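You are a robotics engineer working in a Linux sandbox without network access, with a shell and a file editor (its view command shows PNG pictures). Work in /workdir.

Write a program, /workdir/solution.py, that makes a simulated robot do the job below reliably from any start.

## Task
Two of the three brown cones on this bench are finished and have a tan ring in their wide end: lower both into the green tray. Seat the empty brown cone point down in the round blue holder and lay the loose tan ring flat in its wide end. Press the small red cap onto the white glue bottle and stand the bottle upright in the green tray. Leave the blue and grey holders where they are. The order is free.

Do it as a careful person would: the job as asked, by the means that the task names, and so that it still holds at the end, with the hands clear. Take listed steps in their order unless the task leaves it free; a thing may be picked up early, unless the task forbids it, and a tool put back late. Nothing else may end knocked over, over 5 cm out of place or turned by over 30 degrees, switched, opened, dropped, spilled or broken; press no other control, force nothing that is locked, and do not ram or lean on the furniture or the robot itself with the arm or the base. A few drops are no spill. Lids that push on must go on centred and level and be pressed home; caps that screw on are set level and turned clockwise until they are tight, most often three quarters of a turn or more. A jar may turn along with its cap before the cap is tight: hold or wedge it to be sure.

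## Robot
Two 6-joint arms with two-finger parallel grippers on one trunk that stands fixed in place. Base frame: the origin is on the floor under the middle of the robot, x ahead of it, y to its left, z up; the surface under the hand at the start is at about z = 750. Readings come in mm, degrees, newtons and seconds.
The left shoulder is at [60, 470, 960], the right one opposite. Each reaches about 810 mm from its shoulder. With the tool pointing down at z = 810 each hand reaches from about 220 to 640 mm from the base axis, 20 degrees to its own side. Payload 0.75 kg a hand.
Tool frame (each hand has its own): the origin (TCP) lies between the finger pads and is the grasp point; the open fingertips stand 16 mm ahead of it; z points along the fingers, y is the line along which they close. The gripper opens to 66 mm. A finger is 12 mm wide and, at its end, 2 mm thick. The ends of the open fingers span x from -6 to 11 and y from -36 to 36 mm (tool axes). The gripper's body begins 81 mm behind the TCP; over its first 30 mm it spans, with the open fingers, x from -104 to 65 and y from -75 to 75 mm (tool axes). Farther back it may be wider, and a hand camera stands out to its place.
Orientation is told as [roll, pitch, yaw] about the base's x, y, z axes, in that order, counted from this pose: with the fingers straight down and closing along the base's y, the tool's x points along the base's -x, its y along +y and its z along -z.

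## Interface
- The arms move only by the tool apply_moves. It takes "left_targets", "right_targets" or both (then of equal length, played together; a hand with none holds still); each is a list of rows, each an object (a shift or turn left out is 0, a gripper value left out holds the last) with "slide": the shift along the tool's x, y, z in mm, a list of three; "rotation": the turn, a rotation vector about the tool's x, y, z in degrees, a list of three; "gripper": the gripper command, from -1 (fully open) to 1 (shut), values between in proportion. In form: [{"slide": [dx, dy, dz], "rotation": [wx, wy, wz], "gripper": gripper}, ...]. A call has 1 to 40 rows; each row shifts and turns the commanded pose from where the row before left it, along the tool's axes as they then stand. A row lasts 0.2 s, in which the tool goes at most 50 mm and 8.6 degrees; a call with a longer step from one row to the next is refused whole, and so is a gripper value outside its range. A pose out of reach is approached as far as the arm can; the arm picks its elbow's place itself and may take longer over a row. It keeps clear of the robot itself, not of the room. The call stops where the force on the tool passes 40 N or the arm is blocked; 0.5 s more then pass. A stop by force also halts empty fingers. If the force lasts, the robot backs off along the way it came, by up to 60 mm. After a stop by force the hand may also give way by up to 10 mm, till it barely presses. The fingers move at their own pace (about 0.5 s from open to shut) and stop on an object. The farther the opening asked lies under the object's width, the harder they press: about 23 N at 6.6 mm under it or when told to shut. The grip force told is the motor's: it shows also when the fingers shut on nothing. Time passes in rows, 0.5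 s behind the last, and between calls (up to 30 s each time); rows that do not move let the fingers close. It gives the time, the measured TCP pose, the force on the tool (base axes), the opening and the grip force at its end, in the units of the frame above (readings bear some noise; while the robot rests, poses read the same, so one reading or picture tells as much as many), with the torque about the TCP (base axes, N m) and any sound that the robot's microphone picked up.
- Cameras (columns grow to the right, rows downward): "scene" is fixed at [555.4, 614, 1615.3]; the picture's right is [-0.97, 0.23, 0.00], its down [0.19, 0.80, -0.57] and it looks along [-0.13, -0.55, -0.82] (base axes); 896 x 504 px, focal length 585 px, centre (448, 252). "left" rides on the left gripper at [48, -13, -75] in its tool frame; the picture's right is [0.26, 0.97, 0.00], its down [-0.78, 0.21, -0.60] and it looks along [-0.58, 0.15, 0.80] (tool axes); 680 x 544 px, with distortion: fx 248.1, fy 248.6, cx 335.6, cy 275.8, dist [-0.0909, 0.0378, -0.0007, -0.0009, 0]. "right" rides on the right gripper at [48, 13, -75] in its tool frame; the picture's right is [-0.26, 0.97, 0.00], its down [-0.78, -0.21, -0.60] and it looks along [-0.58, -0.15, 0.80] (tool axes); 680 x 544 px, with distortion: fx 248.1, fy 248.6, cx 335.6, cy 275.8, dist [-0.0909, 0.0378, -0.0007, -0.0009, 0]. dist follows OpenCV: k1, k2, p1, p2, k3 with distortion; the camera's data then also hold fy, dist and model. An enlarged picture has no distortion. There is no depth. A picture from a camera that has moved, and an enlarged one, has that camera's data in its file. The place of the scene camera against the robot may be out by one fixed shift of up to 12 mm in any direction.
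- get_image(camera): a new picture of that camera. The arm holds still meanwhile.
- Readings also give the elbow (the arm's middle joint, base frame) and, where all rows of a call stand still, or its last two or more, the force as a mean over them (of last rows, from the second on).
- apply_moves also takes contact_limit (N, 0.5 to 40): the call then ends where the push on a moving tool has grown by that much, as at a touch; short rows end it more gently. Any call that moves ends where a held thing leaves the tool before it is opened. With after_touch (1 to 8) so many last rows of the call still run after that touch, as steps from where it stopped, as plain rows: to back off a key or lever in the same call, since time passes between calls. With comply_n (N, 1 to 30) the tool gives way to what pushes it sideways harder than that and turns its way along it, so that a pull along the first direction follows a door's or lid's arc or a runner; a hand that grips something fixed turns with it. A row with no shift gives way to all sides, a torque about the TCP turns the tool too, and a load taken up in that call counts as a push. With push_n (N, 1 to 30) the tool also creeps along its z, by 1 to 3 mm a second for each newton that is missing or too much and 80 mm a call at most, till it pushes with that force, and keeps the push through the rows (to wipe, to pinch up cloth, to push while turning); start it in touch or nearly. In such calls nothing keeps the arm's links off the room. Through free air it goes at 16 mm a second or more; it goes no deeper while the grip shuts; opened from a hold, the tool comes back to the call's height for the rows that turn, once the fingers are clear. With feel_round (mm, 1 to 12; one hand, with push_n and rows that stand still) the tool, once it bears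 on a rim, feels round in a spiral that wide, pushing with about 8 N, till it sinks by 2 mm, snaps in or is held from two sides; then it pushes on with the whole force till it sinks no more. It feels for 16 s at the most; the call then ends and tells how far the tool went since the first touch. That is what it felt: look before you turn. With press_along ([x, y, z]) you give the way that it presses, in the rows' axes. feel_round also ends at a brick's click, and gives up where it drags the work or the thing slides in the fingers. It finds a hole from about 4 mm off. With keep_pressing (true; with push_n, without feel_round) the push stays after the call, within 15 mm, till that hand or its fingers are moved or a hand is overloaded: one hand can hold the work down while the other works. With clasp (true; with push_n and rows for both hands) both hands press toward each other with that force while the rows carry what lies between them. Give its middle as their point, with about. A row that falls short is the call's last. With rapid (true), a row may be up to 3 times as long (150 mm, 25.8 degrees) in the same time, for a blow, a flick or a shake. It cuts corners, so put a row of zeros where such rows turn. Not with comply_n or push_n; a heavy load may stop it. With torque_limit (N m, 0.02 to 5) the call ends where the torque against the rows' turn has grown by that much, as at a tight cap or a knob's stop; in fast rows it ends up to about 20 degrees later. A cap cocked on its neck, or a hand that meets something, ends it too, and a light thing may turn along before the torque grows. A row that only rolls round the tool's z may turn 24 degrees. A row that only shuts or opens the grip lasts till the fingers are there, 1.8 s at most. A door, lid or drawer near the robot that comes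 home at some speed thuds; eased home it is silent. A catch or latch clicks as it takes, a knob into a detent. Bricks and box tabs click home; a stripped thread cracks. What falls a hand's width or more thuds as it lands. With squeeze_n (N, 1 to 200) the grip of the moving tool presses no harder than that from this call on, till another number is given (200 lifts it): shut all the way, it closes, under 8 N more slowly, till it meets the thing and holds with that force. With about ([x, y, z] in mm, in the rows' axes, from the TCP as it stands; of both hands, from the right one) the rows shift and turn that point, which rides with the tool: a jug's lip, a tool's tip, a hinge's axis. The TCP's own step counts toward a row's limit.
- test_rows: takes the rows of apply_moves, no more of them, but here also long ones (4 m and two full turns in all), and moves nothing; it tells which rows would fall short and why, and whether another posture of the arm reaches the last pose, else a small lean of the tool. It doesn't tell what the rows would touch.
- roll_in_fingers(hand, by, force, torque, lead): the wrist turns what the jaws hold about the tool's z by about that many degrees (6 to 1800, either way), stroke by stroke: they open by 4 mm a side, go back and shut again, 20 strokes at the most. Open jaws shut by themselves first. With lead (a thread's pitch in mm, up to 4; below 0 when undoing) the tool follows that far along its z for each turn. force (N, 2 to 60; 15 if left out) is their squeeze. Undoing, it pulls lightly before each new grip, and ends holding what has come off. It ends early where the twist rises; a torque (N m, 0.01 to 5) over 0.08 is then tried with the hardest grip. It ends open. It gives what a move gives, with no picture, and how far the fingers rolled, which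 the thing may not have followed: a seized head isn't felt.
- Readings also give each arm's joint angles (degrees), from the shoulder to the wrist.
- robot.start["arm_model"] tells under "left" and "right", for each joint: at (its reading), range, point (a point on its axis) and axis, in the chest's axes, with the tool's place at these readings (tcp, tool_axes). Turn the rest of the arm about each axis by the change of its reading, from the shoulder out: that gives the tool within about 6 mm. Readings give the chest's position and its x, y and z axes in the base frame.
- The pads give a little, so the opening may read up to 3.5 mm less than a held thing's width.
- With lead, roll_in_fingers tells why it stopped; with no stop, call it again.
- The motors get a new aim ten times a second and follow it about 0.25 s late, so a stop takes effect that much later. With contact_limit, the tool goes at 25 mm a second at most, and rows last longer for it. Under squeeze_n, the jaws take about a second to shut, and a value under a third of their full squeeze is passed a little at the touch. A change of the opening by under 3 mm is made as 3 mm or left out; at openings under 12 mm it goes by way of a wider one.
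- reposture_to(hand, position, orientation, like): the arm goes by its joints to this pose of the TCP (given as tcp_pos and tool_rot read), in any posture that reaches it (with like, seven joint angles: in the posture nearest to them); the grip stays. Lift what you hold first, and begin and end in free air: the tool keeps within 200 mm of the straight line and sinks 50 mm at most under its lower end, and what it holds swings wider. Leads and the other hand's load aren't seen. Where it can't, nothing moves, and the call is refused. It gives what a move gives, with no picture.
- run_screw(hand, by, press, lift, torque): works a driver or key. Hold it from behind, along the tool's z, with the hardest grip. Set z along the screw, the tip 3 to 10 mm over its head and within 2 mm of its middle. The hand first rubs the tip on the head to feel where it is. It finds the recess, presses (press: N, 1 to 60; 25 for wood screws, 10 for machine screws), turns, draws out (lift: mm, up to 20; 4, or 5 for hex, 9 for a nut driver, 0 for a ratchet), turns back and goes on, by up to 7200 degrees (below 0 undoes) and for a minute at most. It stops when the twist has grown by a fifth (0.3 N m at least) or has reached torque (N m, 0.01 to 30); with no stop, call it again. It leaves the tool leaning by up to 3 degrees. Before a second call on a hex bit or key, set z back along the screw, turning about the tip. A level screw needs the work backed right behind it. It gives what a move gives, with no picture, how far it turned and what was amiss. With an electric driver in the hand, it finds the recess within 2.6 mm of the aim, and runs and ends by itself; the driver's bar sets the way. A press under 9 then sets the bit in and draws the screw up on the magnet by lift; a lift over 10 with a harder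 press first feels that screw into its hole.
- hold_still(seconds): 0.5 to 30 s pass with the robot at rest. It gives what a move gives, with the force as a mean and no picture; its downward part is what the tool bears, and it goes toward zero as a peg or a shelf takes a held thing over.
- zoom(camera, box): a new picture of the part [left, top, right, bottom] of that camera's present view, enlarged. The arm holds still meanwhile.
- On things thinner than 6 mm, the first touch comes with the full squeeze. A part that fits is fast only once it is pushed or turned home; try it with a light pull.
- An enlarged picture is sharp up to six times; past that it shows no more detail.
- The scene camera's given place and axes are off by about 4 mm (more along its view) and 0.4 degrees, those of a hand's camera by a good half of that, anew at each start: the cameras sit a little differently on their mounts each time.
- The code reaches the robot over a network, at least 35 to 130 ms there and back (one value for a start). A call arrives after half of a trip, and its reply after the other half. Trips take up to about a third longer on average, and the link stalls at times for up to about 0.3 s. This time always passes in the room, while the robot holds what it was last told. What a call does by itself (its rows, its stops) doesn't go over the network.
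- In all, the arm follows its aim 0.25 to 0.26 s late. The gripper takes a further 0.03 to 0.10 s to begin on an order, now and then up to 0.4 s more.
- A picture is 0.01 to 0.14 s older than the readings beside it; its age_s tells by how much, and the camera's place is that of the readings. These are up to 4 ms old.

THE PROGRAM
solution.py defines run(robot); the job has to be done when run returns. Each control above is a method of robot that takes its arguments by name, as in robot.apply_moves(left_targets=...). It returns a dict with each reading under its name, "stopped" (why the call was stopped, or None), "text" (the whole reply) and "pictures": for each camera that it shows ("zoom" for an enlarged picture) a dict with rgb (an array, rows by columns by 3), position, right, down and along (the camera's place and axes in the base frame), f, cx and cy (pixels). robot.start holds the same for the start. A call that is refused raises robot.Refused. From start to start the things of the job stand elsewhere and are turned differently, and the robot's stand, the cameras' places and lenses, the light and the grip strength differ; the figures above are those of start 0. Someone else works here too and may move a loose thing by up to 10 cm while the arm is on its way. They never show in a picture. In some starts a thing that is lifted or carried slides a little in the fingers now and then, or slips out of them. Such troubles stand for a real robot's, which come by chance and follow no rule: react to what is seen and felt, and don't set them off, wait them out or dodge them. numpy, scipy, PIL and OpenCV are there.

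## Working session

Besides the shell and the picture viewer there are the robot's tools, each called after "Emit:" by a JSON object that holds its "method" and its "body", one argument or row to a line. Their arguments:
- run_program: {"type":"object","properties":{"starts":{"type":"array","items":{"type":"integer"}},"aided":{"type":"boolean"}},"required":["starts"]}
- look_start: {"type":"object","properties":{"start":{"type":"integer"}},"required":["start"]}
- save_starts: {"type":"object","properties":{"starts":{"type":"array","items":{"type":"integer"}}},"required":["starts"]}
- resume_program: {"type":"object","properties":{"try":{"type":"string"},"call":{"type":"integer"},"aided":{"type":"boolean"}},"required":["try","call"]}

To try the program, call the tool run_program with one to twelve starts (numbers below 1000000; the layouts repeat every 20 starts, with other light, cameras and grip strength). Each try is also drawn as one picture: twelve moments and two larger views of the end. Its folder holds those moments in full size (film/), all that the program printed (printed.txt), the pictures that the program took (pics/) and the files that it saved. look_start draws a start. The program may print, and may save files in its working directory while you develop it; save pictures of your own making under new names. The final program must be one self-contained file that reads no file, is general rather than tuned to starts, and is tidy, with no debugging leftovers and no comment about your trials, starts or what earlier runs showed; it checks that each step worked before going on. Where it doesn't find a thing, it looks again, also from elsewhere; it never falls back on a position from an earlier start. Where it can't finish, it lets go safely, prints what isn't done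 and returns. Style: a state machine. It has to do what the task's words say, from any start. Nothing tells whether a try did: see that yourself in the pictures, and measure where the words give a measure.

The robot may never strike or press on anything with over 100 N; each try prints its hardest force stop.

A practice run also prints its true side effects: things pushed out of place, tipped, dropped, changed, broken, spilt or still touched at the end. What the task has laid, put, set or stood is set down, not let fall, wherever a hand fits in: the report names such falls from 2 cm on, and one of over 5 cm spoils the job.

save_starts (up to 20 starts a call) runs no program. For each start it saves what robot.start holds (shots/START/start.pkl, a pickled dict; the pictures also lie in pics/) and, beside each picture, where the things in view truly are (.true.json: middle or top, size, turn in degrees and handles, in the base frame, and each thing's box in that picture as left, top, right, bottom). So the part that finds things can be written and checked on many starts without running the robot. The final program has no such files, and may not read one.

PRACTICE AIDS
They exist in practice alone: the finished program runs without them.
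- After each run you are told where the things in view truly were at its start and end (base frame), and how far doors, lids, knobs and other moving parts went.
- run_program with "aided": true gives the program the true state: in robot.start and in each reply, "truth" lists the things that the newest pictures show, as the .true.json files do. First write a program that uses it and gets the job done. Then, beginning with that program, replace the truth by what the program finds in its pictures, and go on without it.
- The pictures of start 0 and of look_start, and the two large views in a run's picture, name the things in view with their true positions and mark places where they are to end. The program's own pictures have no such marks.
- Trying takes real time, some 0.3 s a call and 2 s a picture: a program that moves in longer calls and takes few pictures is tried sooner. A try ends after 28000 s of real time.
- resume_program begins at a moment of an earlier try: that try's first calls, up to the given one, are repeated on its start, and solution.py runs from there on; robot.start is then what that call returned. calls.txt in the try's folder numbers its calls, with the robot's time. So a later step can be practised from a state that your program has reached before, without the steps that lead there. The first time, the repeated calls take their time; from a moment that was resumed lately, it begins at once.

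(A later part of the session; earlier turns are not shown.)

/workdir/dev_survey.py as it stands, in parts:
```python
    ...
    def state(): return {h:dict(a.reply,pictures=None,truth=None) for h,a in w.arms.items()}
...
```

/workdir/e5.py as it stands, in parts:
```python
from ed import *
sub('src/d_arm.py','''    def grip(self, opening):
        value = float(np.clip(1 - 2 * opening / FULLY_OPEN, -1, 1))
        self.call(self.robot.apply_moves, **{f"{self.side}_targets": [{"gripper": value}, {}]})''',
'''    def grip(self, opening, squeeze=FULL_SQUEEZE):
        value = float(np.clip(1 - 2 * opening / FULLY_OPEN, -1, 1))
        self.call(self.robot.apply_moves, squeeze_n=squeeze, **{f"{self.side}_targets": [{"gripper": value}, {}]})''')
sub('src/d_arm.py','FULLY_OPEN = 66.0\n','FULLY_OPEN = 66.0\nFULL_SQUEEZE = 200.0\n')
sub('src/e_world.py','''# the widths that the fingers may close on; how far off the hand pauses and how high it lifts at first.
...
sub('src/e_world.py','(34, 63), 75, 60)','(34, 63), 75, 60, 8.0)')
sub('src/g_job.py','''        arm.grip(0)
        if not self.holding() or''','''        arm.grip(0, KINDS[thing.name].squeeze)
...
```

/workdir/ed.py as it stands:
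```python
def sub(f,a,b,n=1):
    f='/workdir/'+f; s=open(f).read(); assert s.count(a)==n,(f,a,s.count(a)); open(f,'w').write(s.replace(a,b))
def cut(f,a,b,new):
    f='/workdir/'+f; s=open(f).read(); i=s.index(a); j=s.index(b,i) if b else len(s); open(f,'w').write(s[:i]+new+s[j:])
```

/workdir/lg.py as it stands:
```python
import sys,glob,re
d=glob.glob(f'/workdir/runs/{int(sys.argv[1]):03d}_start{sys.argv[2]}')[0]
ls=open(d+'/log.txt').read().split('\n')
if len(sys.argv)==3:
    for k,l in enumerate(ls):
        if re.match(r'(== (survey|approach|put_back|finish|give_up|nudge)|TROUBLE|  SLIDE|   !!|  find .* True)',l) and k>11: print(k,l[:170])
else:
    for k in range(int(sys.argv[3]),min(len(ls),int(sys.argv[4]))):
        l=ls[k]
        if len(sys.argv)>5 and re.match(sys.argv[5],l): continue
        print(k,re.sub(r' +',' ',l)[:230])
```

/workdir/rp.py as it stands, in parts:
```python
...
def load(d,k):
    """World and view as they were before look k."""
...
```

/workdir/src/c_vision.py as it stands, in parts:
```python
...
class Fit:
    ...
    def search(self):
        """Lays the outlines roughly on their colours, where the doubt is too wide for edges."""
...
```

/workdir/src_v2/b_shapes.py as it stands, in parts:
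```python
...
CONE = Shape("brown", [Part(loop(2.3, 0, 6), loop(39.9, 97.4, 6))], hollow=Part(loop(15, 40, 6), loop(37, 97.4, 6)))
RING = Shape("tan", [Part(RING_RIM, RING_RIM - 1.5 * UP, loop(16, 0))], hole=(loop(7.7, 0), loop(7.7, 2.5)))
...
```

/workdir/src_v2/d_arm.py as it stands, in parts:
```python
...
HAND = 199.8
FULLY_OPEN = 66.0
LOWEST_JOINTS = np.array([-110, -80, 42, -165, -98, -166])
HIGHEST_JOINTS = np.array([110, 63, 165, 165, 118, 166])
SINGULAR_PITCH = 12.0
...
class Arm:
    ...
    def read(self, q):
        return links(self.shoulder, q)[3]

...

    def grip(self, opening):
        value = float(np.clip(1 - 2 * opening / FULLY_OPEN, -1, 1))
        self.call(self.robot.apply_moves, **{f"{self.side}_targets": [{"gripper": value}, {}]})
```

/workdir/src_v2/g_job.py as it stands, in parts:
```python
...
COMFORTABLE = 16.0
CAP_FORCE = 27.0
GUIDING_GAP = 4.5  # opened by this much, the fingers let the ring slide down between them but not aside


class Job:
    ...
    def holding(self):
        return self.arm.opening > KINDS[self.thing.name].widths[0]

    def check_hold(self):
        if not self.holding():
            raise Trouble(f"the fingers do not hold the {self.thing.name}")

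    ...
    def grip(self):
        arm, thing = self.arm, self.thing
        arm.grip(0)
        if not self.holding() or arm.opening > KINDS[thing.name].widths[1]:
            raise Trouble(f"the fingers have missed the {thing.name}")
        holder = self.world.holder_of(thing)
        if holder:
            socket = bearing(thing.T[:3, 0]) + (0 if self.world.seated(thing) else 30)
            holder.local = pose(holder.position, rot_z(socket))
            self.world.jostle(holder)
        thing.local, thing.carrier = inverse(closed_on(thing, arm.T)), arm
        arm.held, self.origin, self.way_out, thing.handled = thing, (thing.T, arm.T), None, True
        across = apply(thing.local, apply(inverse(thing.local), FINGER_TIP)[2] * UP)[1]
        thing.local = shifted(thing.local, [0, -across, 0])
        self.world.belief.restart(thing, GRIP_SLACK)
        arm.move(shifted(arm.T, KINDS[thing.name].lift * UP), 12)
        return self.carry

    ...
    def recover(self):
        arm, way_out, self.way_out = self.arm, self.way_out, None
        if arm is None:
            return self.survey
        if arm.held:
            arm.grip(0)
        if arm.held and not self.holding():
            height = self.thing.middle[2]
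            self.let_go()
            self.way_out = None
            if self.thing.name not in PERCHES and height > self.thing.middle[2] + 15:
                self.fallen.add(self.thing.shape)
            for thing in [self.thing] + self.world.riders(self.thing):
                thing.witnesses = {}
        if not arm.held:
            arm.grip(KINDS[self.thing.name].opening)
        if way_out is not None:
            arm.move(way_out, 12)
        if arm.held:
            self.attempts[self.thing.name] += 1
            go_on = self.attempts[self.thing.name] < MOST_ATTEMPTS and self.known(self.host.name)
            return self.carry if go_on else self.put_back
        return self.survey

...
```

View /workdir/runs/029_start94/film.png

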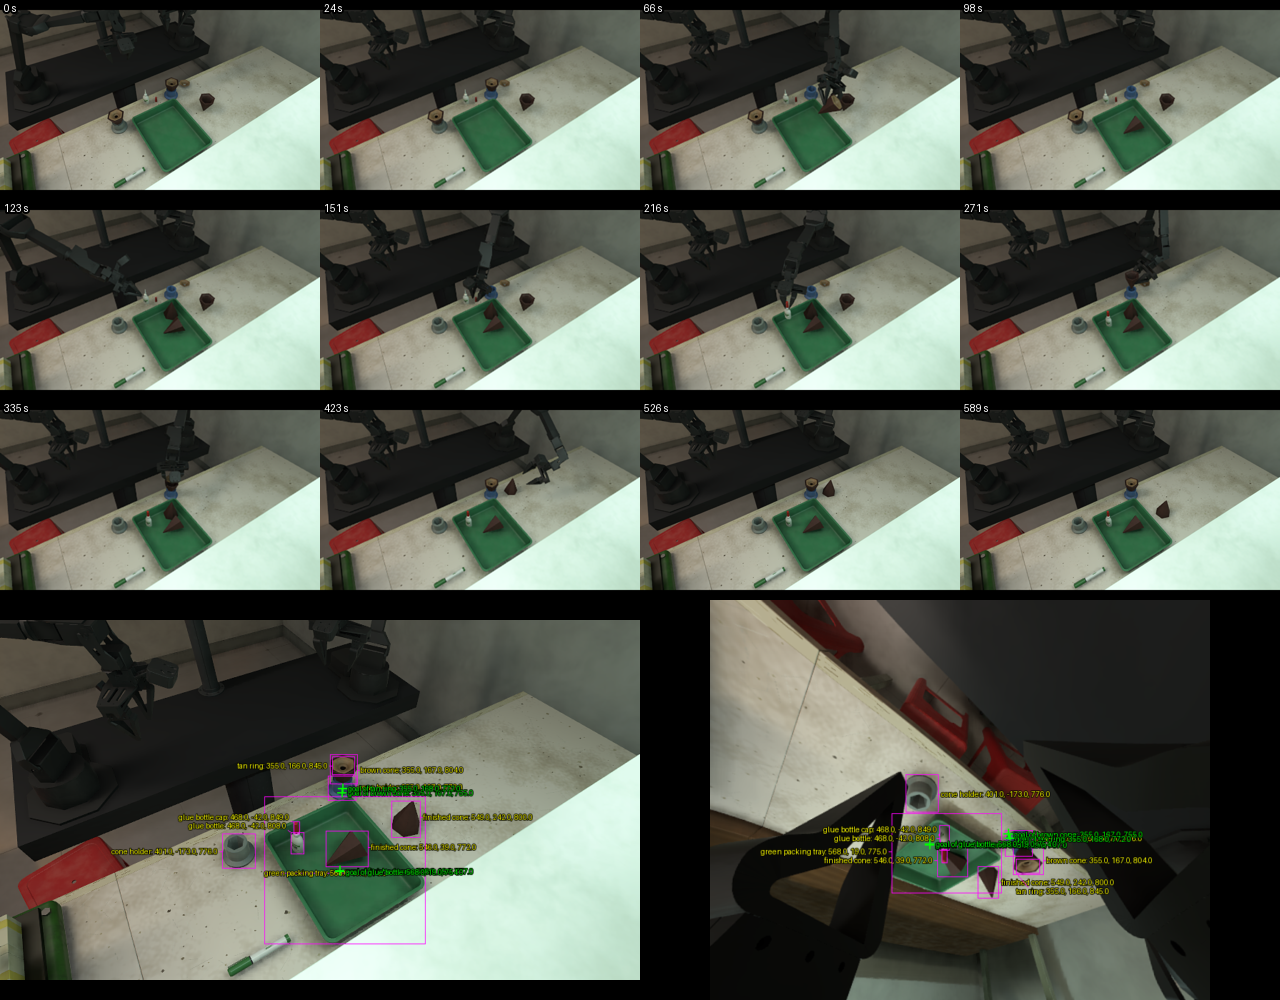

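```bash
cd /workdir; python lg.py 29 94 80 104 '\s+(errors|find .* False)'; echo ...; python lg.py 29 94 250 420 '\s+(errors|find .* False)' | cut -c1-190
```

```text
81 == grip second cone call 51 t 113.8 real 180
82  grip 0 -> 55.4 28.3
83  move [ 380.2 -179.6 882.5] calls 53..53 miss 3.3 [-1.5 -0.9 -2.7 -0.3 0.6 0. ] F [ 1.5 -1.9 -1.7]
84 == carry second cone call 53 t 117.7 real 187
85  look 16 right 0.4s tray 0.3 0.96 | blue 0.1 1.00 | grey 0.4 0.86 | empt 0.1 0.00 | firs 0.8 0.60 | seco 0.8 0.92 
87  !! 55 apply_moves stopped in row 19 (right hand): the held thing left the tool; the commanded pose is now the measured one heard: thud, thud / stopped in row 19 (right hand): the held thing left the tool; the commanded pose is no
88 TROUBLE stopped: stopped in row 19 (right hand): the held thing left the tool; the commanded pose is now the measured one
89 == recover second cone call 55 t 123.0 real 196
90  grip 0 -> 0.0 24.2
91  grip 66.0 -> 65.9 0.1
92  grip 66.0 -> 65.9 0.0
93 == survey second cone call 58 t 126.2 real 201
94  look 17 scene 0.6s tray 0.9 0.98 | blue 0.8 0.97 | grey 1.0 0.96 | ring 1.0 0.86 | cap 1.0 0.99 | bott 1.0 0.53 | empt 1.0 0.99 | firs 1.0 0.41 | seco 0.9 0.00 
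95  find second cone True 2.6s 0.90 [462.1 87.7 802.8] 
96  look 18 scene 0.2s tray 0.7 0.98 | blue 0.9 0.99 | grey 0.6 0.89 | ring 0.6 0.75 | cap 1.0 1.00 | bott 1.0 0.71 | firs 0.8 0.53 | seco 0.9 0.96 | empt 1.0 0.98 
98  look 19 left 0.2s tray 0.8 0.65 | blue 0.2 0.93 | grey 0.6 0.82 | cap 1.0 0.99 | bott 1.0 0.70 | firs 0.9 0.49 | seco 0.7 0.87 | empt 1.0 0.97 
101 == choose second cone call 66 t 141.0 real 222
102  way cap left 3.1 [-51. 24. 104. -13. 34. 36.]
103 == approach cap call 66 t 141.0 real 222
...
250  move [357.8 158.2 924.4] calls 189..189 miss 1.9 [ 0.7 1.7 0.4 -0.1 -0.2 0.1] F [-1. 1.4 -1.2]
251  look 49 left 0.1s tray 0.6 0.80 | ring 1.0 0.81 | firs 0.9 0.81 | seco 0.6 0.80 | empt 1.0 0.97 
253 == choose ring call 190 t 349.6 real 529
254  way second cone left 99.9 [-22. 35. 93. -62. 53. 94.]
255 == approach second cone call 190 t 349.6 real 533
256  grip 66.0 -> 65.5 0.0
257  look 50 left 0.2s tray 0.4 0.82 | grey 0.4 0.58 | cap 1.0 0.89 | bott 0.3 0.64 | firs 0.7 0.87 | seco 0.6 0.90 | empt 0.1 0.97 
259  move [469.1 119.4 830.1] calls 194..194 miss 1.9 [ 1.3 -0.7 0.9 0.2 -0.3 -0.1] F [ 4.8 -2.1 -1.1]
260  look 51 left 0.1s tray 0.3 0.82 | grey 0.3 0.69 | cap 0.9 0.56 | bott 0.2 0.55 | firs 0.6 0.88 | seco 0.6 0.78 
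262  move [467.5 93.7 808.3] calls 196..198 miss 0.8 [-0.4 0. -0.6 0.4 -0.1 -0.1] F [-6.6 3.7 0. ]
263  look 52 left 0.1s tray 0.1 0.75 | cap 0.7 0.66 | bott 0.2 0.56 | firs 0.4 0.63 | seco 0.5 0.63 
265 == grip second cone call 199 t 369.7 real 553
266  grip 0 -> 45.4 32.3
267  move [468.7 92.4 870.1] calls 201..201 miss 3.6 [ 0.1 0.3 -3.5 0.4 0.4 -0.1] F [-9.4 4.7 -1.9]
268 == carry second cone call 201 t 374.1 real 560
269  SLIDE [1.7 0.2 6.3] [ 5.7 -2.4 -5.8]
270  look 53 left 0.2s tray 0.2 0.79 | grey 0.5 0.70 | cap 0.3 0.67 | firs 0.7 0.91 | seco 0.9 0.42 
272  way second cone left 86.9 [ -27. 54. 58. -55. 35. -116.]
273 == lower second cone call 204 t 384.9 real 575
274  SLIDE [ 2.8 0.2 -2.8] [ -0. -11.3 -0.8]
275  look 54 left 0.2s tray 0.3 0.95 | grey 0.5 0.92 | firs 0.4 0.57 | seco 1.0 0.63 
277 TROUBLE the second cone has slid in the fingers
278 == recover second cone call 205 t 384.9 real 576
279  grip 0 -> 42.5 32.3
280 == carry second cone call 206 t 386.1 real 578
281  look 55 left 0.2s tray 0.3 0.95 | grey 0.5 0.91 | firs 0.4 0.63 | seco 1.0 0.64 
283 == put_back second cone call 207 t 386.1 real 579
284  move [397.3 286.9 882.1] calls 210..212 miss 0.8 [ 0.6 0.4 0.1 0.1 -0.1 0.2] F [-1.3 0.2 -1.1]
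285  move [397.3 286.9 822.1] calls 213..214 miss 0.9 [-0.1 0.8 -0.3 0.3 -0.1 -0. ] F [-11.1 1.9 -0.4]
286  grip 66.0 -> 65.9 0.0
287 == check second cone call 215 t 413.5 real 621
288  move [428.8 335.4 870.7] calls 216..216 miss 1.3 [-0.5 1. -0.5 0.1 0.1 0.1] F [-6.5 0.6 -0.8]
289  look 56 left 0.4s tray 0.1 0.85 | blue 0.4 0.99 | grey 0.6 0.50 | ring 0.5 0.86 | cap 0.3 0.00 | bott 0.6 0.53 | seco 0.9 0.98 | empt 0.3 0.75 
291 == choose second cone call 217 t 416.5 real 629
292  way second cone left 25.8 [ 7. 21. 159. 61. -67. 33.]
293 == approach second cone call 217 t 416.5 real 634
294  grip 66.0 -> 65.9 0.1
295  look 57 left 0.2s tray 0.0 0.00 | blue 0.7 0.96 | cap 0.1 0.00 | bott 0.4 0.75 | firs 0.1 0.72 | seco 0.9 0.96 | empt 0.5 0.67 
297  move [356.9 319.9 820.4] calls 223..224 miss 1.4 [-1. -0.8 -0.1 0.2 0.1 -0.1] F [-4.7 -2. -1.3]
298  look 58 left 0.3s tray 0.0 0.00 | blue 0.5 0.88 | cap 0.3 0.00 | bott 0.4 0.74 | seco 0.9 0.86 | empt 0.5 0.90 
300  move [375.8 295.7 806.8] calls 226..230 miss 1.7 [ 0.6 0.1 1.5 0. -0.2 0.1] F [ 0.5 -1.5 -2.1]
301  find second cone True 0.6s 0.82 [390.2 279.5 798.8] 
302  look 59 left 0.9s tray 0.0 0.00 | blue 0.2 0.70 | cap 0.2 0.00 | seco 1.0 0.83 | empt 0.5 0.80 MOVED ['second cone']
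304 TROUBLE the second cone has moved
305 == recover second cone call 231 t 448.2 real 688
306  grip 66.0 -> 65.9 0.1
307  move [333.5 349.6 837.1] calls 233..233 miss 3.5 [-2.6 0.1 -2.1 0.2 0.6 0. ] F [-1.6 -2.2 -2.5]
308 == survey second cone call 233 t 452.9 real 696
309  look 60 scene 0.1s tray 1.0 0.98 | blue 0.6 0.97 | grey 1.0 0.96 | ring 0.7 0.89 | cap 0.5 0.98 | bott 0.7 0.98 | firs 1.0 0.78 | seco 1.0 1.00 | empt 0.6 0.92 
311 == choose second cone call 237 t 462.6 real 711
312  way second cone left 32.6 [ -2. 43. 83. -38. 93. -3.]
313 == approach second cone call 237 t 462.6 real 715
314  grip 66.0 -> 65.9 0.1
315  look 61 left 0.4s tray 0.4 0.96 | blue 0.7 0.91 | grey 0.6 0.65 | ring 0.1 1.00 | cap 0.2 0.00 | bott 0.8 0.65 | seco 1.0 0.99 | empt 0.3 0.92 
317  move [442.5 331.1 845.9] calls 241..241 miss 0.6 [-0.1 0.6 -0.2 0.2 -0.2 0.2] F [ 8.3 0.7 -1.6]
318  move [420.7 305.8 821.8] calls 242..242 miss 1.8 [-0.8 0.5 -1.4 0.2 -0. 0.1] F [-11.5 0.9 1. ]
319  look 62 left 0.1s tray 0.3 0.87 | blue 0.7 0.96 | grey 0.6 0.63 | bott 0.6 0.74 | seco 1.0 0.99 | empt 0.3 0.92 
321  move [402.8 285. 802.1] calls 244..246 miss 1.3 [-1. -0.7 -0.4 0.2 0. -0.3] F [-3.9 -0.6 -1. ]
322  find second cone True 0.5s 0.90 [391.1 273.1 798.8] 
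323  look 63 left 0.7s tray 0.2 0.81 | blue 0.7 0.89 | grey 0.5 0.43 | bott 0.5 0.66 | seco 0.9 1.00 | empt 0.2 0.99 MOVED ['second cone']
325 TROUBLE the second cone has moved
326 == recover second cone call 247 t 484.9 real 753
327  grip 66.0 -> 65.9 0.1
328  move [442.5 331.1 845.9] calls 249..249 miss 2.3 [-0.4 1.6 -1.5 0.2 0.1 0. ] F [ 2.9 0.1 -0.1]
329 == survey second cone call 249 t 489.7 real 761
330  look 64 scene 0.1s tray 1.0 0.97 | blue 0.6 0.98 | grey 1.0 0.96 | ring 0.7 0.90 | cap 0.5 0.99 | bott 0.7 0.98 | firs 1.0 0.81 | seco 1.0 1.00 | empt 0.6 0.93 
332 == choose second cone call 251 t 496.7 real 775
333  way second cone left 84.4 [-16. 56. 52. -23. 114. 9.]
334 == approach second cone call 251 t 496.7 real 779
335  grip 66.0 -> 65.9 0.0
336  look 65 left 0.2s tray 0.0 0.00 | blue 0.6 0.93 | ring 0.6 0.73 | seco 1.0 1.00 | empt 0.6 0.73 
338  move [427.9 274.8 826.7] calls 255..256 miss 0.4 [ 0.1 -0.1 0.3 -0.1 -0.1 -0.2] F [-5.7 2.5 0.4]
339  look 66 left 0.1s tray 0.0 0.00 | blue 0.5 0.99 | ring 0.5 0.98 | seco 0.9 1.00 | empt 0.5 0.86 
341  move [403.1 268.2 804.9] calls 258..260 miss 0.5 [-0.5 0.2 -0.1 -0.2 0.1 -0. ] F [-3.4 1.8 -1. ]
342  find second cone True 0.5s 0.90 [384.1 267.3 798.8] 
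343  look 67 left 0.7s tray 0.0 0.00 | blue 0.5 0.97 | ring 0.1 0.97 | seco 0.9 0.98 | empt 0.2 0.82 MOVED ['second cone']
345 TROUBLE the second cone has moved
346 == recover second cone call 261 t 516.4 real 813
347  grip 66.0 -> 65.9 0.2
348  move [458.3 282.9 853.4] calls 263..263 miss 3.0 [-1.8 -0.7 -2.3 0.2 0.1 -0. ] F [ 6.1 -3.5 -1.8]
349 == survey second cone call 263 t 520.9 real 821
350  look 68 scene 0.1s tray 1.0 0.98 | blue 0.6 0.98 | grey 1.0 0.97 | ring 0.7 0.89 | cap 0.4 0.99 | bott 0.7 0.99 | firs 1.0 0.83 | seco 1.0 1.00 | empt 0.7 0.92 
352 == choose second cone call 265 t 525.8 real 832
353  way second cone left 109.0 [-22. 21. 99. -14. 69. 36.]
354 == approach second cone call 265 t 525.8 real 835
355  grip 66.0 -> 65.9 0.1
356  look 69 left 0.2s tray 0.7 0.82 | blue 0.7 0.98 | bott 0.3 0.84 | firs 0.8 0.82 | seco 1.0 1.00 | empt 0.2 0.75 
358  move [405.5 279.2 877.5] calls 269..269 miss 1.5 [ 0.8 0.9 -0.8 -0.1 -0.3 -0.1] F [ 9.9 -5. 1.2]
359  move [396.1 271.6 838.1] calls 270..273 miss 1.7 [ 0.6 0.5 -1.6 0.2 0.1 -0.2] F [-3.1 0.1 -1.9]
360  look 70 left 0.1s tray 0.3 0.94 | blue 0.7 0.98 | bott 0.3 0.69 | firs 0.7 0.82 | seco 1.0 1.00 
362  move [388.3 265.6 805.8] calls 275..275 miss 0.4 [-0.3 0.1 -0.1 -0.1 0.1 -0.1] F [-1.7 -0.7 -0.6]
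363  look 71 left 0.2s tray 0.1 1.00 | blue 0.5 0.99 | bott 0.2 0.88 | firs 0.4 0.70 | seco 0.9 0.99 
365 == grip second cone call 276 t 545.3 real 864
366  grip 0 -> 43.9 31.9
367  move [388.3 266. 866.3] calls 278..278 miss 3.4 [ 0.8 2.6 -2.1 -0. -0. 0.1] F [ 5.4 -2.8 -2.3]
368 == carry second cone call 278 t 549.8 real 871
369  look 72 left 0.2s tray 0.3 0.88 | blue 0.4 0.89 | firs 0.8 0.90 | seco 0.9 0.28 | empt 0.2 0.81 
371 == put_back second cone call 279 t 549.8 real 873
372  move [543.3 250.7 868.7] calls 281..281 miss 1.9 [-0.7 -1.5 -1. -0.1 0. -0.2] F [12.2 -5. 0.5]
373  move [543.3 250.7 808.7] calls 282..286 miss 4.0 [ 0.6 -1.3 3.5 -0.4 -0.5 0.4] F [17.7 -7.1 3.4]
374  grip 66.0 -> 65.9 0.0
375 == check second cone call 287 t 573.9 real 911
376  move [539.7 272.3 883.2] calls 288..288 miss 3.7 [ 2.9 1.2 1.7 -0. -0.4 0.5] F [11.7 -2.1 2.7]
377  look 73 left 0.1s tray 0.1 1.00 | firs 0.5 0.95 | seco 1.0 1.00 
379 == choose second cone call 289 t 577.1 real 918
380 == review second cone call 289 t 577.1 real 918
381  look 74 left 0.2s tray 0.8 0.76 | grey 0.7 0.82 | cap 1.0 0.92 | bott 0.8 0.84 | firs 1.0 0.87 | seco 0.4 1.00 
383  look 75 left 0.2s tray 0.8 0.79 | blue 0.7 1.00 | ring 1.0 0.92 | cap 0.5 0.56 | bott 0.6 0.55 | firs 1.0 0.83 | seco 0.7 0.97 | empt 0.7 0.88 
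385 == survey second cone call 293 t 585.5 real 934
386  look 76 scene 0.1s tray 1.0 0.97 | blue 0.6 0.98 | grey 1.0 0.97 | ring 0.7 0.89 | cap 0.4 1.00 | bott 0.7 0.99 | firs 1.0 0.88 | seco 1.0 0.99 | empt 0.7 0.92 
387 == choose second cone call 295 t 588.7 real 941
388 == finish second cone call 295 t 588.7 real 941
389 
```

```bash
cd /workdir; python lg.py 29 98 44 70 '\s+(errors|find .* False)' | cut -c1-190; python lg.py 29 98 | tail -8; cat t30.py
```

```text
44 == grip first cone call 25 t 63.5 real 89
45  grip 0 -> 51.2 27.1
46  move [366.5 46.6 883.3] calls 27..27 miss 2.8 [-0.5 -1. -2.4 -0.4 0.3 -0.2] F [-3.5 -8.7 -2.5]
47 == carry first cone call 27 t 67.9 real 95
48  look 9 right 0.4s tray 0.3 0.99 | blue 0.5 0.99 | ring 1.0 0.73 | empt 0.3 0.90 | firs 0.7 0.89 
50  !! 31 apply_moves stopped in row 23 (right hand): the held thing left the tool; the commanded pose is now the measured one heard: thud, thud / stopped in row 23 (right hand): the held th
51 TROUBLE stopped: stopped in row 23 (right hand): the held thing left the tool; the commanded pose is now the measured one
52 == recover first cone call 31 t 80.6 real 115
53  grip 0 -> 0.0 18.9
54  grip 66.0 -> 65.7 0.1
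55  grip 66.0 -> 65.7 0.0
56 == survey first cone call 34 t 83.9 real 119
57  look 10 scene 0.2s tray 1.0 0.94 | blue 1.0 0.99 | grey 0.6 0.94 | ring 1.0 0.89 | cap 1.0 0.98 | bott 1.0 0.76 | empt 1.0 1.00 | seco 0.7 0.96 | firs 1.0 0.00 
58  find first cone True 2.6s 0.90 [668.9 -8.5 771.5] 
59  look 11 scene 0.1s tray 0.6 0.98 | blue 0.6 1.00 | firs 0.6 0.94 | empt 1.0 0.99 
61  look 12 right 0.1s tray 0.6 1.00 | firs 0.9 0.92 | empt 1.0 0.99 
64 == choose first cone call 41 t 98.8 real 139
65  way second cone right 3.0 [ 17. 9. 163. -19. -55. 3.]
66 == approach second cone call 41 t 98.8 real 140
67  grip 66.0 -> 65.7 0.0
68  look 13 right 0.3s tray 0.1 1.00 | blue 0.7 0.99 | grey 0.8 0.59 | cap 1.0 0.99 | bott 0.9 0.73 | firs 0.6 0.59 | empt 0.2 0.85 | seco 0.7 0.94 
99 == approach cap call 66 t 144.2 real 205
132    !! 94 apply_moves None heard: snap snap
143 == approach bottle call 98 t 193.6 real 277
176 == approach empty cone call 117 t 221.1 real 324
194   SLIDE [-2.  -1.1  0.3] [-1.5  0.7 -4. ]
210 == approach ring call 141 t 265.9 real 390
248 == survey ring call 174 t 325.1 real 467
251 == finish ring call 176 t 328.2 real 470
# offline chain: fall -> (relay)* -> place
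from rp import *
import re
name=sys.argv[1]; hostn={'bottle':'tray','cap':'bottle','empty cone':'blue holder','ring':'empty cone'}.get(name,'tray')
rng=np.random.default_rng(int(sys.argv[3]) if len(sys.argv)>3 else 1); res=[]; t0=time.time(); worst=0
def parkall(w):
    for a in w.arms.values():
        a.held=None; a.q=solutions(a.shoulder,pose(a.shoulder + 265 * level(-60 * a.outward) + 90 * UP, aim(-60 * a.outward, 85)))[0]; a.T=a.true(a.q); a.opening=66
def chain(w,t,host):
    global worst
    for n in range(4):
        t1=time.time(); way=plan_transfer(w,t,host); worst=max(worst,time.time()-t1)
        if not way: return '.' if n==0 else 'x'
        tool=t.T@way.pose; g=closed_on(t,tool)
        if plan_place(w,way.arm,t,host,g): return str(n)
        t.local,t.carrier=inverse(g),way.arm; a=way.arm; a.held=t; a.q=a.nearest(tool,way.q); a.T=a.true(a.q); lay=t.T
        t1=time.time(); r=plan_relay(w,a,host,lay,a.T); worst=max(worst,time.time()-t1)
        parkall(w); t.carrier=None
        if r is None: return 'r'
        t.local=r.pose; w.settle(t)
    return 'l'
for d in sorted(glob.glob('/workdir/runs/020*'))[:int(sys.argv[2])]:
    txt=open(d+'/log.txt').read(); m=re.search('== carry '+name,txt)
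    if not m: continue
    k=int(re.search(r' look (\d+) ',txt[m.start():])[1]); w,v,st=load(d,k); t=w.things[name]; host=w.things[hostn]; a0=t.middle.copy()
    w.overview=load(d,1)[1]; parkall(w)
    cloud=cKDTree(np.vstack([apply(o.T,o.shape.cloud) for o in w.apart_from(t)])); edge=w.things['blue holder'].position[0]-50
    line=''; n=0
    while n<6:
        p=a0+(host.position-a0)*rng.random()+rng.normal(size=3)*(35 if n%2 else 130 if t.shape is CONE else 60); rest=KINDS[name].fallen[rng.integers(24)]
        t.carrier=None; t.local=shifted(rest,[p[0],p[1],750]); 
        if cloud.query(apply(t.T,t.shape.cloud))[0].min()<3 or p[0]<edge+15 or p[0]>edge+400 or w.holder_of(t): continue
        w.put(t); it=w.in_tray(t); h=bearing(t.T[:3,2]); c=chain(w,t,host); n+=1
        res.append((it,c.isdigit(),c=='0')); line+=('T' if it else 'B')+c+('' if c.isdigit() else '(%d,%d,%d)'%(p[0],p[1],h))+' '
    print(d[-7:],line,flush=True)
r=np.array(res); print(name,"bench",r[~r[:,0],1:].mean(0),'tray',r[r[:,0],1:].mean(0),r[:,0].mean(),'time',time.time()-t0,'worst',worst)
```

View /workdir/runs/029_start98/film.png

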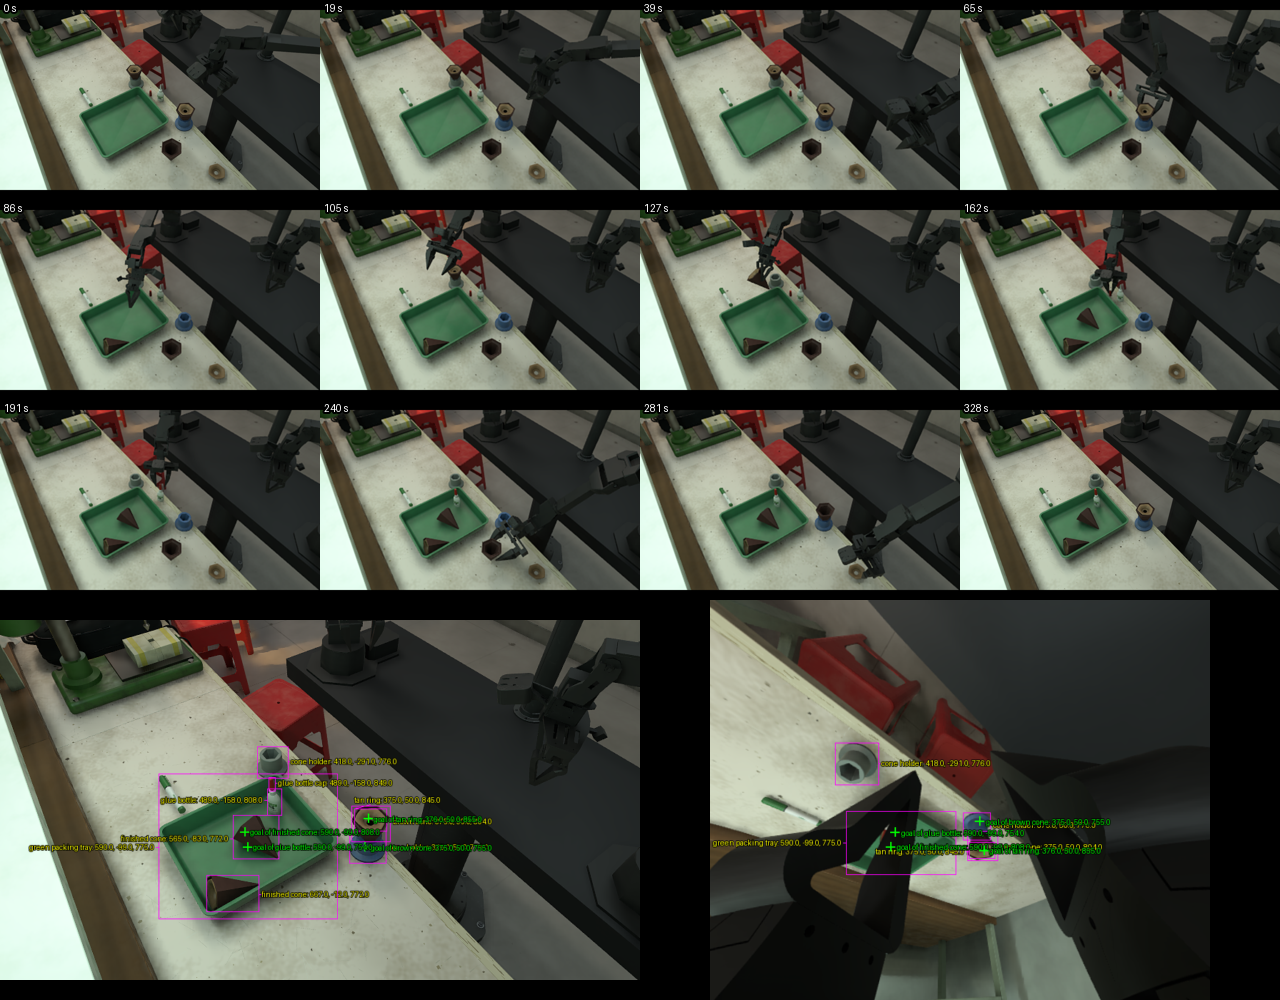

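```bash
cd /workdir; cat > t49.py <<'E'
from rp import *
import re
n=0
for d in sorted(glob.glob('/workdir/runs/0*_start*')):
    s=int(d.split('start')[1])
    if s>=1000 or not os.path.exists(d+'/log.txt'): continue
    n+=1
    Ls=open(d+'/log.txt').read().split('\n'); state=''
    for i,l in enumerate(Ls):
        if l.startswith('=='): state=' '.join(l.split(' call')[0].split()[1:])
        if l.startswith('TROUBLE') and ('left the tool' in l or 'do not hold' in l):
            name=state.split(' ',1)[1]; out=''
            try:
                k0=int(re.search(r'look (\d+)',[x for x in Ls[:i] if x.startswith(' look')][-1])[1])
                st=pickle.load(open(f'{d}/s{k0:03d}.pkl','rb')); loc=st['things'][name]['local']
                call=int(re.search(r'call (\d+)',Ls[i+1])[1])
                f=[x for x in Ls[i:] if x.startswith('  find '+name+' True')]
                out=(f[0][7:] if f else '')+' '+str(call)
            except Exception as e: out=repr(e)
            print(d[-12:],state,'|',re.search(r'row \d+',l)[0] if 'row' in l else '',out)
print(n)
E
python t49.py; sed -n '29,33p' runs/029_start98/calls.txt | cut -c1-300; ls runs/029_start98 | grep -v '^[sa][0-9]'
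```

```text
s/010_start0 carry ring | row 17  141
/014_start12 lower second cone | row 6  61
/014_start12 lower ring | row 5 ring True 0.0s 0.90 [352.5 169.9 846.4]  e[-2  3  1] t1/0 176
/020_start33 lower second cone | row 8 second cone True 2.1s 0.86 [ 594.3 -193.8  771.4]  e[ 1  0 -1] t71/71 59
/020_start33 recover second cone | row 1 second cone True 2.1s 0.86 [ 594.3 -193.8  771.4]  e[ 1  0 -1] t71/71 60
/020_start41 lower ring | row 5 ring True 0.0s 0.90 [350.8 148.3 845.8]  e[-2  0  1] t2/0 157
/022_start33 carry second cone | row 5 second cone True 1.5s 0.68 [ 690.9 -429.1  767.7]  e[ 0  1 -2] t70/69 64
/022_start33 grip second cone | row 7  298
/028_start87 carry ring | row 14 ring True 0.0s 0.90 [414.9  15.7 847.2]  156
029_start100 carry ring | row 13 ring True 0.0s 0.90 [407.2 241.8 847.3]  137
/029_start94 carry second cone | row 19 second cone True 2.6s 0.90 [462.1  87.7 802.8]  55
/029_start98 carry first cone | row 23 first cone True 2.6s 0.90 [668.9  -8.5 771.5]  31
114
29 73.8 s apply_moves
30 75.0 s reposture_to
31 80.6 s apply_moves
32 81.6 s apply_moves
33 83.0 s apply_moves
calls.txt
film
film.png
log.txt
pics
printed.txt
solution.py
```

```bash
cd /workdir; cat > t50.py <<'E'
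import glob,re,os
for d in sorted(glob.glob('/workdir/runs/0*_start*')):
    s=int(d.split('start')[1])
    if s>=1000 or not os.path.exists(d+'/log.txt') or int(d.split('/')[-1][:3])<14: continue
    Ls=open(d+'/log.txt').read().split('\n'); state=''
    for i,l in enumerate(Ls):
        if l.startswith('=='): state=' '.join(l.split(' call')[0].split()[1:])
        if 'SLIDE' in l:
            v=[float(x) for x in re.findall(r'-?\d+\.?\d*',l)]
            if sum(x*x for x in v[:3])>25: print(d[-12:],state,v, re.search(r'axis.*?\]',Ls[i+2])[0] if 'axis' in Ls[i+2] else '')
E
python t50.py; ls -d runs/0*_start* | cut -c6-8 | uniq -c | tr '\n' ' '; ls runs/021_start46/ | head -20 | tr '\n' ' '; cat runs/021_start46/printed.txt
```

```text
/014_start18 carry first cone [-9.3, 0.4, 0.4, -1.5, 4.5, 1.5] axis [-86.  -3. -51.]
/014_start19 lower first cone [-5.5, -0.3, -9.3, 1.1, 6.9, -4.8] axis [-93.   9. -37.]
/014_start19 carry first cone [1.2, -1.0, 8.6, -2.1, -0.9, -1.4] axis [-92.  10. -38.]
/014_start19 carry bottle [11.5, -0.4, 19.0, 0.4, -0.3, 0.9] axis [-49.  -0. -87.]
/015_start39 lower empty cone [-0.7, -0.4, 10.0, -0.4, 0.8, -2.9] axis [-94.   5. -33.]
/020_start30 carry second cone [-6.8, -0.5, 0.5, 0.3, 5.4, -1.7] 
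/020_start33 lower empty cone [-0.8, -0.9, 12.5, -1.5, -0.2, -4.7] axis [-93.   7. -35.]
/020_start33 lower second cone [6.7, -0.6, -3.8, -3.5, -4.3, 3.3] axis [ 89.   3. -45.]
/020_start35 lower empty cone [-6.1, 1.0, -1.0, 0.1, 0.7, 5.0] axis [-88.  -8. -46.]
/020_start42 carry bottle [-2.1, -1.1, 5.4, -1.2, 3.3, -1.4] axis [-55.  -0. -84.]
/022_start12 lower ring [-3.1, 0.1, 8.7, -2.0, -2.3, 0.6] axis [ 24.  -5. -97.]
/022_start33 carry second cone [-5.1, -0.0, -3.5, -2.8, 7.2, -4.3] axis [-81.  12.  57.]
/022_start33 carry second cone [-5.0, 0.0, 2.8, -0.6, 11.6, -2.9] axis [-74.   6.  67.]
/022_start33 carry second cone [-5.7, 0.0, -0.2, -0.5, 12.0, -2.8] axis [-73.   5.  69.]
/022_start33 carry second cone [-1.1, -0.1, -5.1, -6.8, 5.9, -3.1] axis [-80.  12.  60.]
/022_start55 lower second cone [2.2, 0.1, -6.8, 1.2, 15.3, -0.6] axis [-100.   -0.   -7.]
/022_start55 carry bottle [5.5, 0.0, 14.3, 0.2, -0.4, 0.2] axis [-50.  -0. -87.]
/024_start57 lower second cone [-7.2, 0.7, -0.3, 0.2, 5.0, 3.0] axis [-96.  -4. -27.]
/024_start63 carry first cone [-6.6, -0.4, 0.6, 1.5, 3.0, -0.6] axis [-85.   2. -52.]
/025_start68 carry first cone [-6.2, -0.5, -0.2, 1.2, 3.3, -1.1] axis [-85.   3. -53.]
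/025_start76 lower empty cone [-1.5, -0.6, 11.0, -0.6, 0.5, -3.2] axis [-94.   5. -34.]
/025_start77 lower second cone [-7.2, 0.5, 3.3, -0.2, 1.5, 2.2] axis [-85.  -4. -52.]
/028_start89 lower first cone [-5.0, -0.8, 0.9, 0.7, 3.5, -2.4] axis [-91.   5. -42.]
029_start102 lower empty cone [-0.7, -0.9, 13.4, -1.6, 0.2, -4.9] axis [-93.   7. -36.]
/029_start93 carry bottle [14.0, -0.0, 24.5, 0.1, 0.5, 0.8] axis [-51.  -0. -86.]
/029_start94 carry second cone [1.7, 0.2, 6.3, 5.7, -2.4, -5.8] axis [72. 11. 68.]
      1 002       1 003       1 004       3 005       3 006      10 007       1 008       1 009       4 010       8 011       4 012       6 013      12 014      12 015       1 016      12 017      12 018      12 019      12 020      12 021       6 022      12 023      12 024      12 025       8 026       1 027      12 028      12 029 calls.txt film film.png pics printed.txt solution.py carry: stopped: stopped in row 7 (right hand): the held thing left the tool; the commanded pose is now the measured one
Not done: a finished cone is not in the tray
```

```bash
cd /workdir; python - <<'E'
from ed import *
cut('src/d_arm.py','    def grip(self, opening):',None,'''    def grip(self, opening, squeeze=FULL_SQUEEZE):
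        value = float(np.clip(1 - 2 * opening / FULLY_OPEN, -1, 1))
        self.call(self.robot.apply_moves, squeeze_n=squeeze, **{f"{self.side}_targets": [{"gripper": value}, {}]})
''')
sub('src/d_arm.py','FULLY_OPEN = 66.0\n','FULLY_OPEN = 66.0\nFULL_SQUEEZE = 200.0\n')
sub('src/g_job.py','''        arm.grip(0)
        if not self.holding() or''','''        arm.grip(0, SQUEEZES.get(thing.shape, FULL_SQUEEZE))
        if not self.holding() or''')
sub('src/g_job.py','''        if arm.held:
            arm.grip(0)
''','''        if arm.held:
            arm.grip(0, SQUEEZES.get(self.thing.shape, FULL_SQUEEZE))
''')
sub('src/g_job.py','CAP_FORCE = 27.0\n','CAP_FORCE = 27.0\nSQUEEZES = {CONE: 9.0, RING: 9.0}\n')
E
python build.py 2400 dev_log.py
```

```text
2116 lines
```

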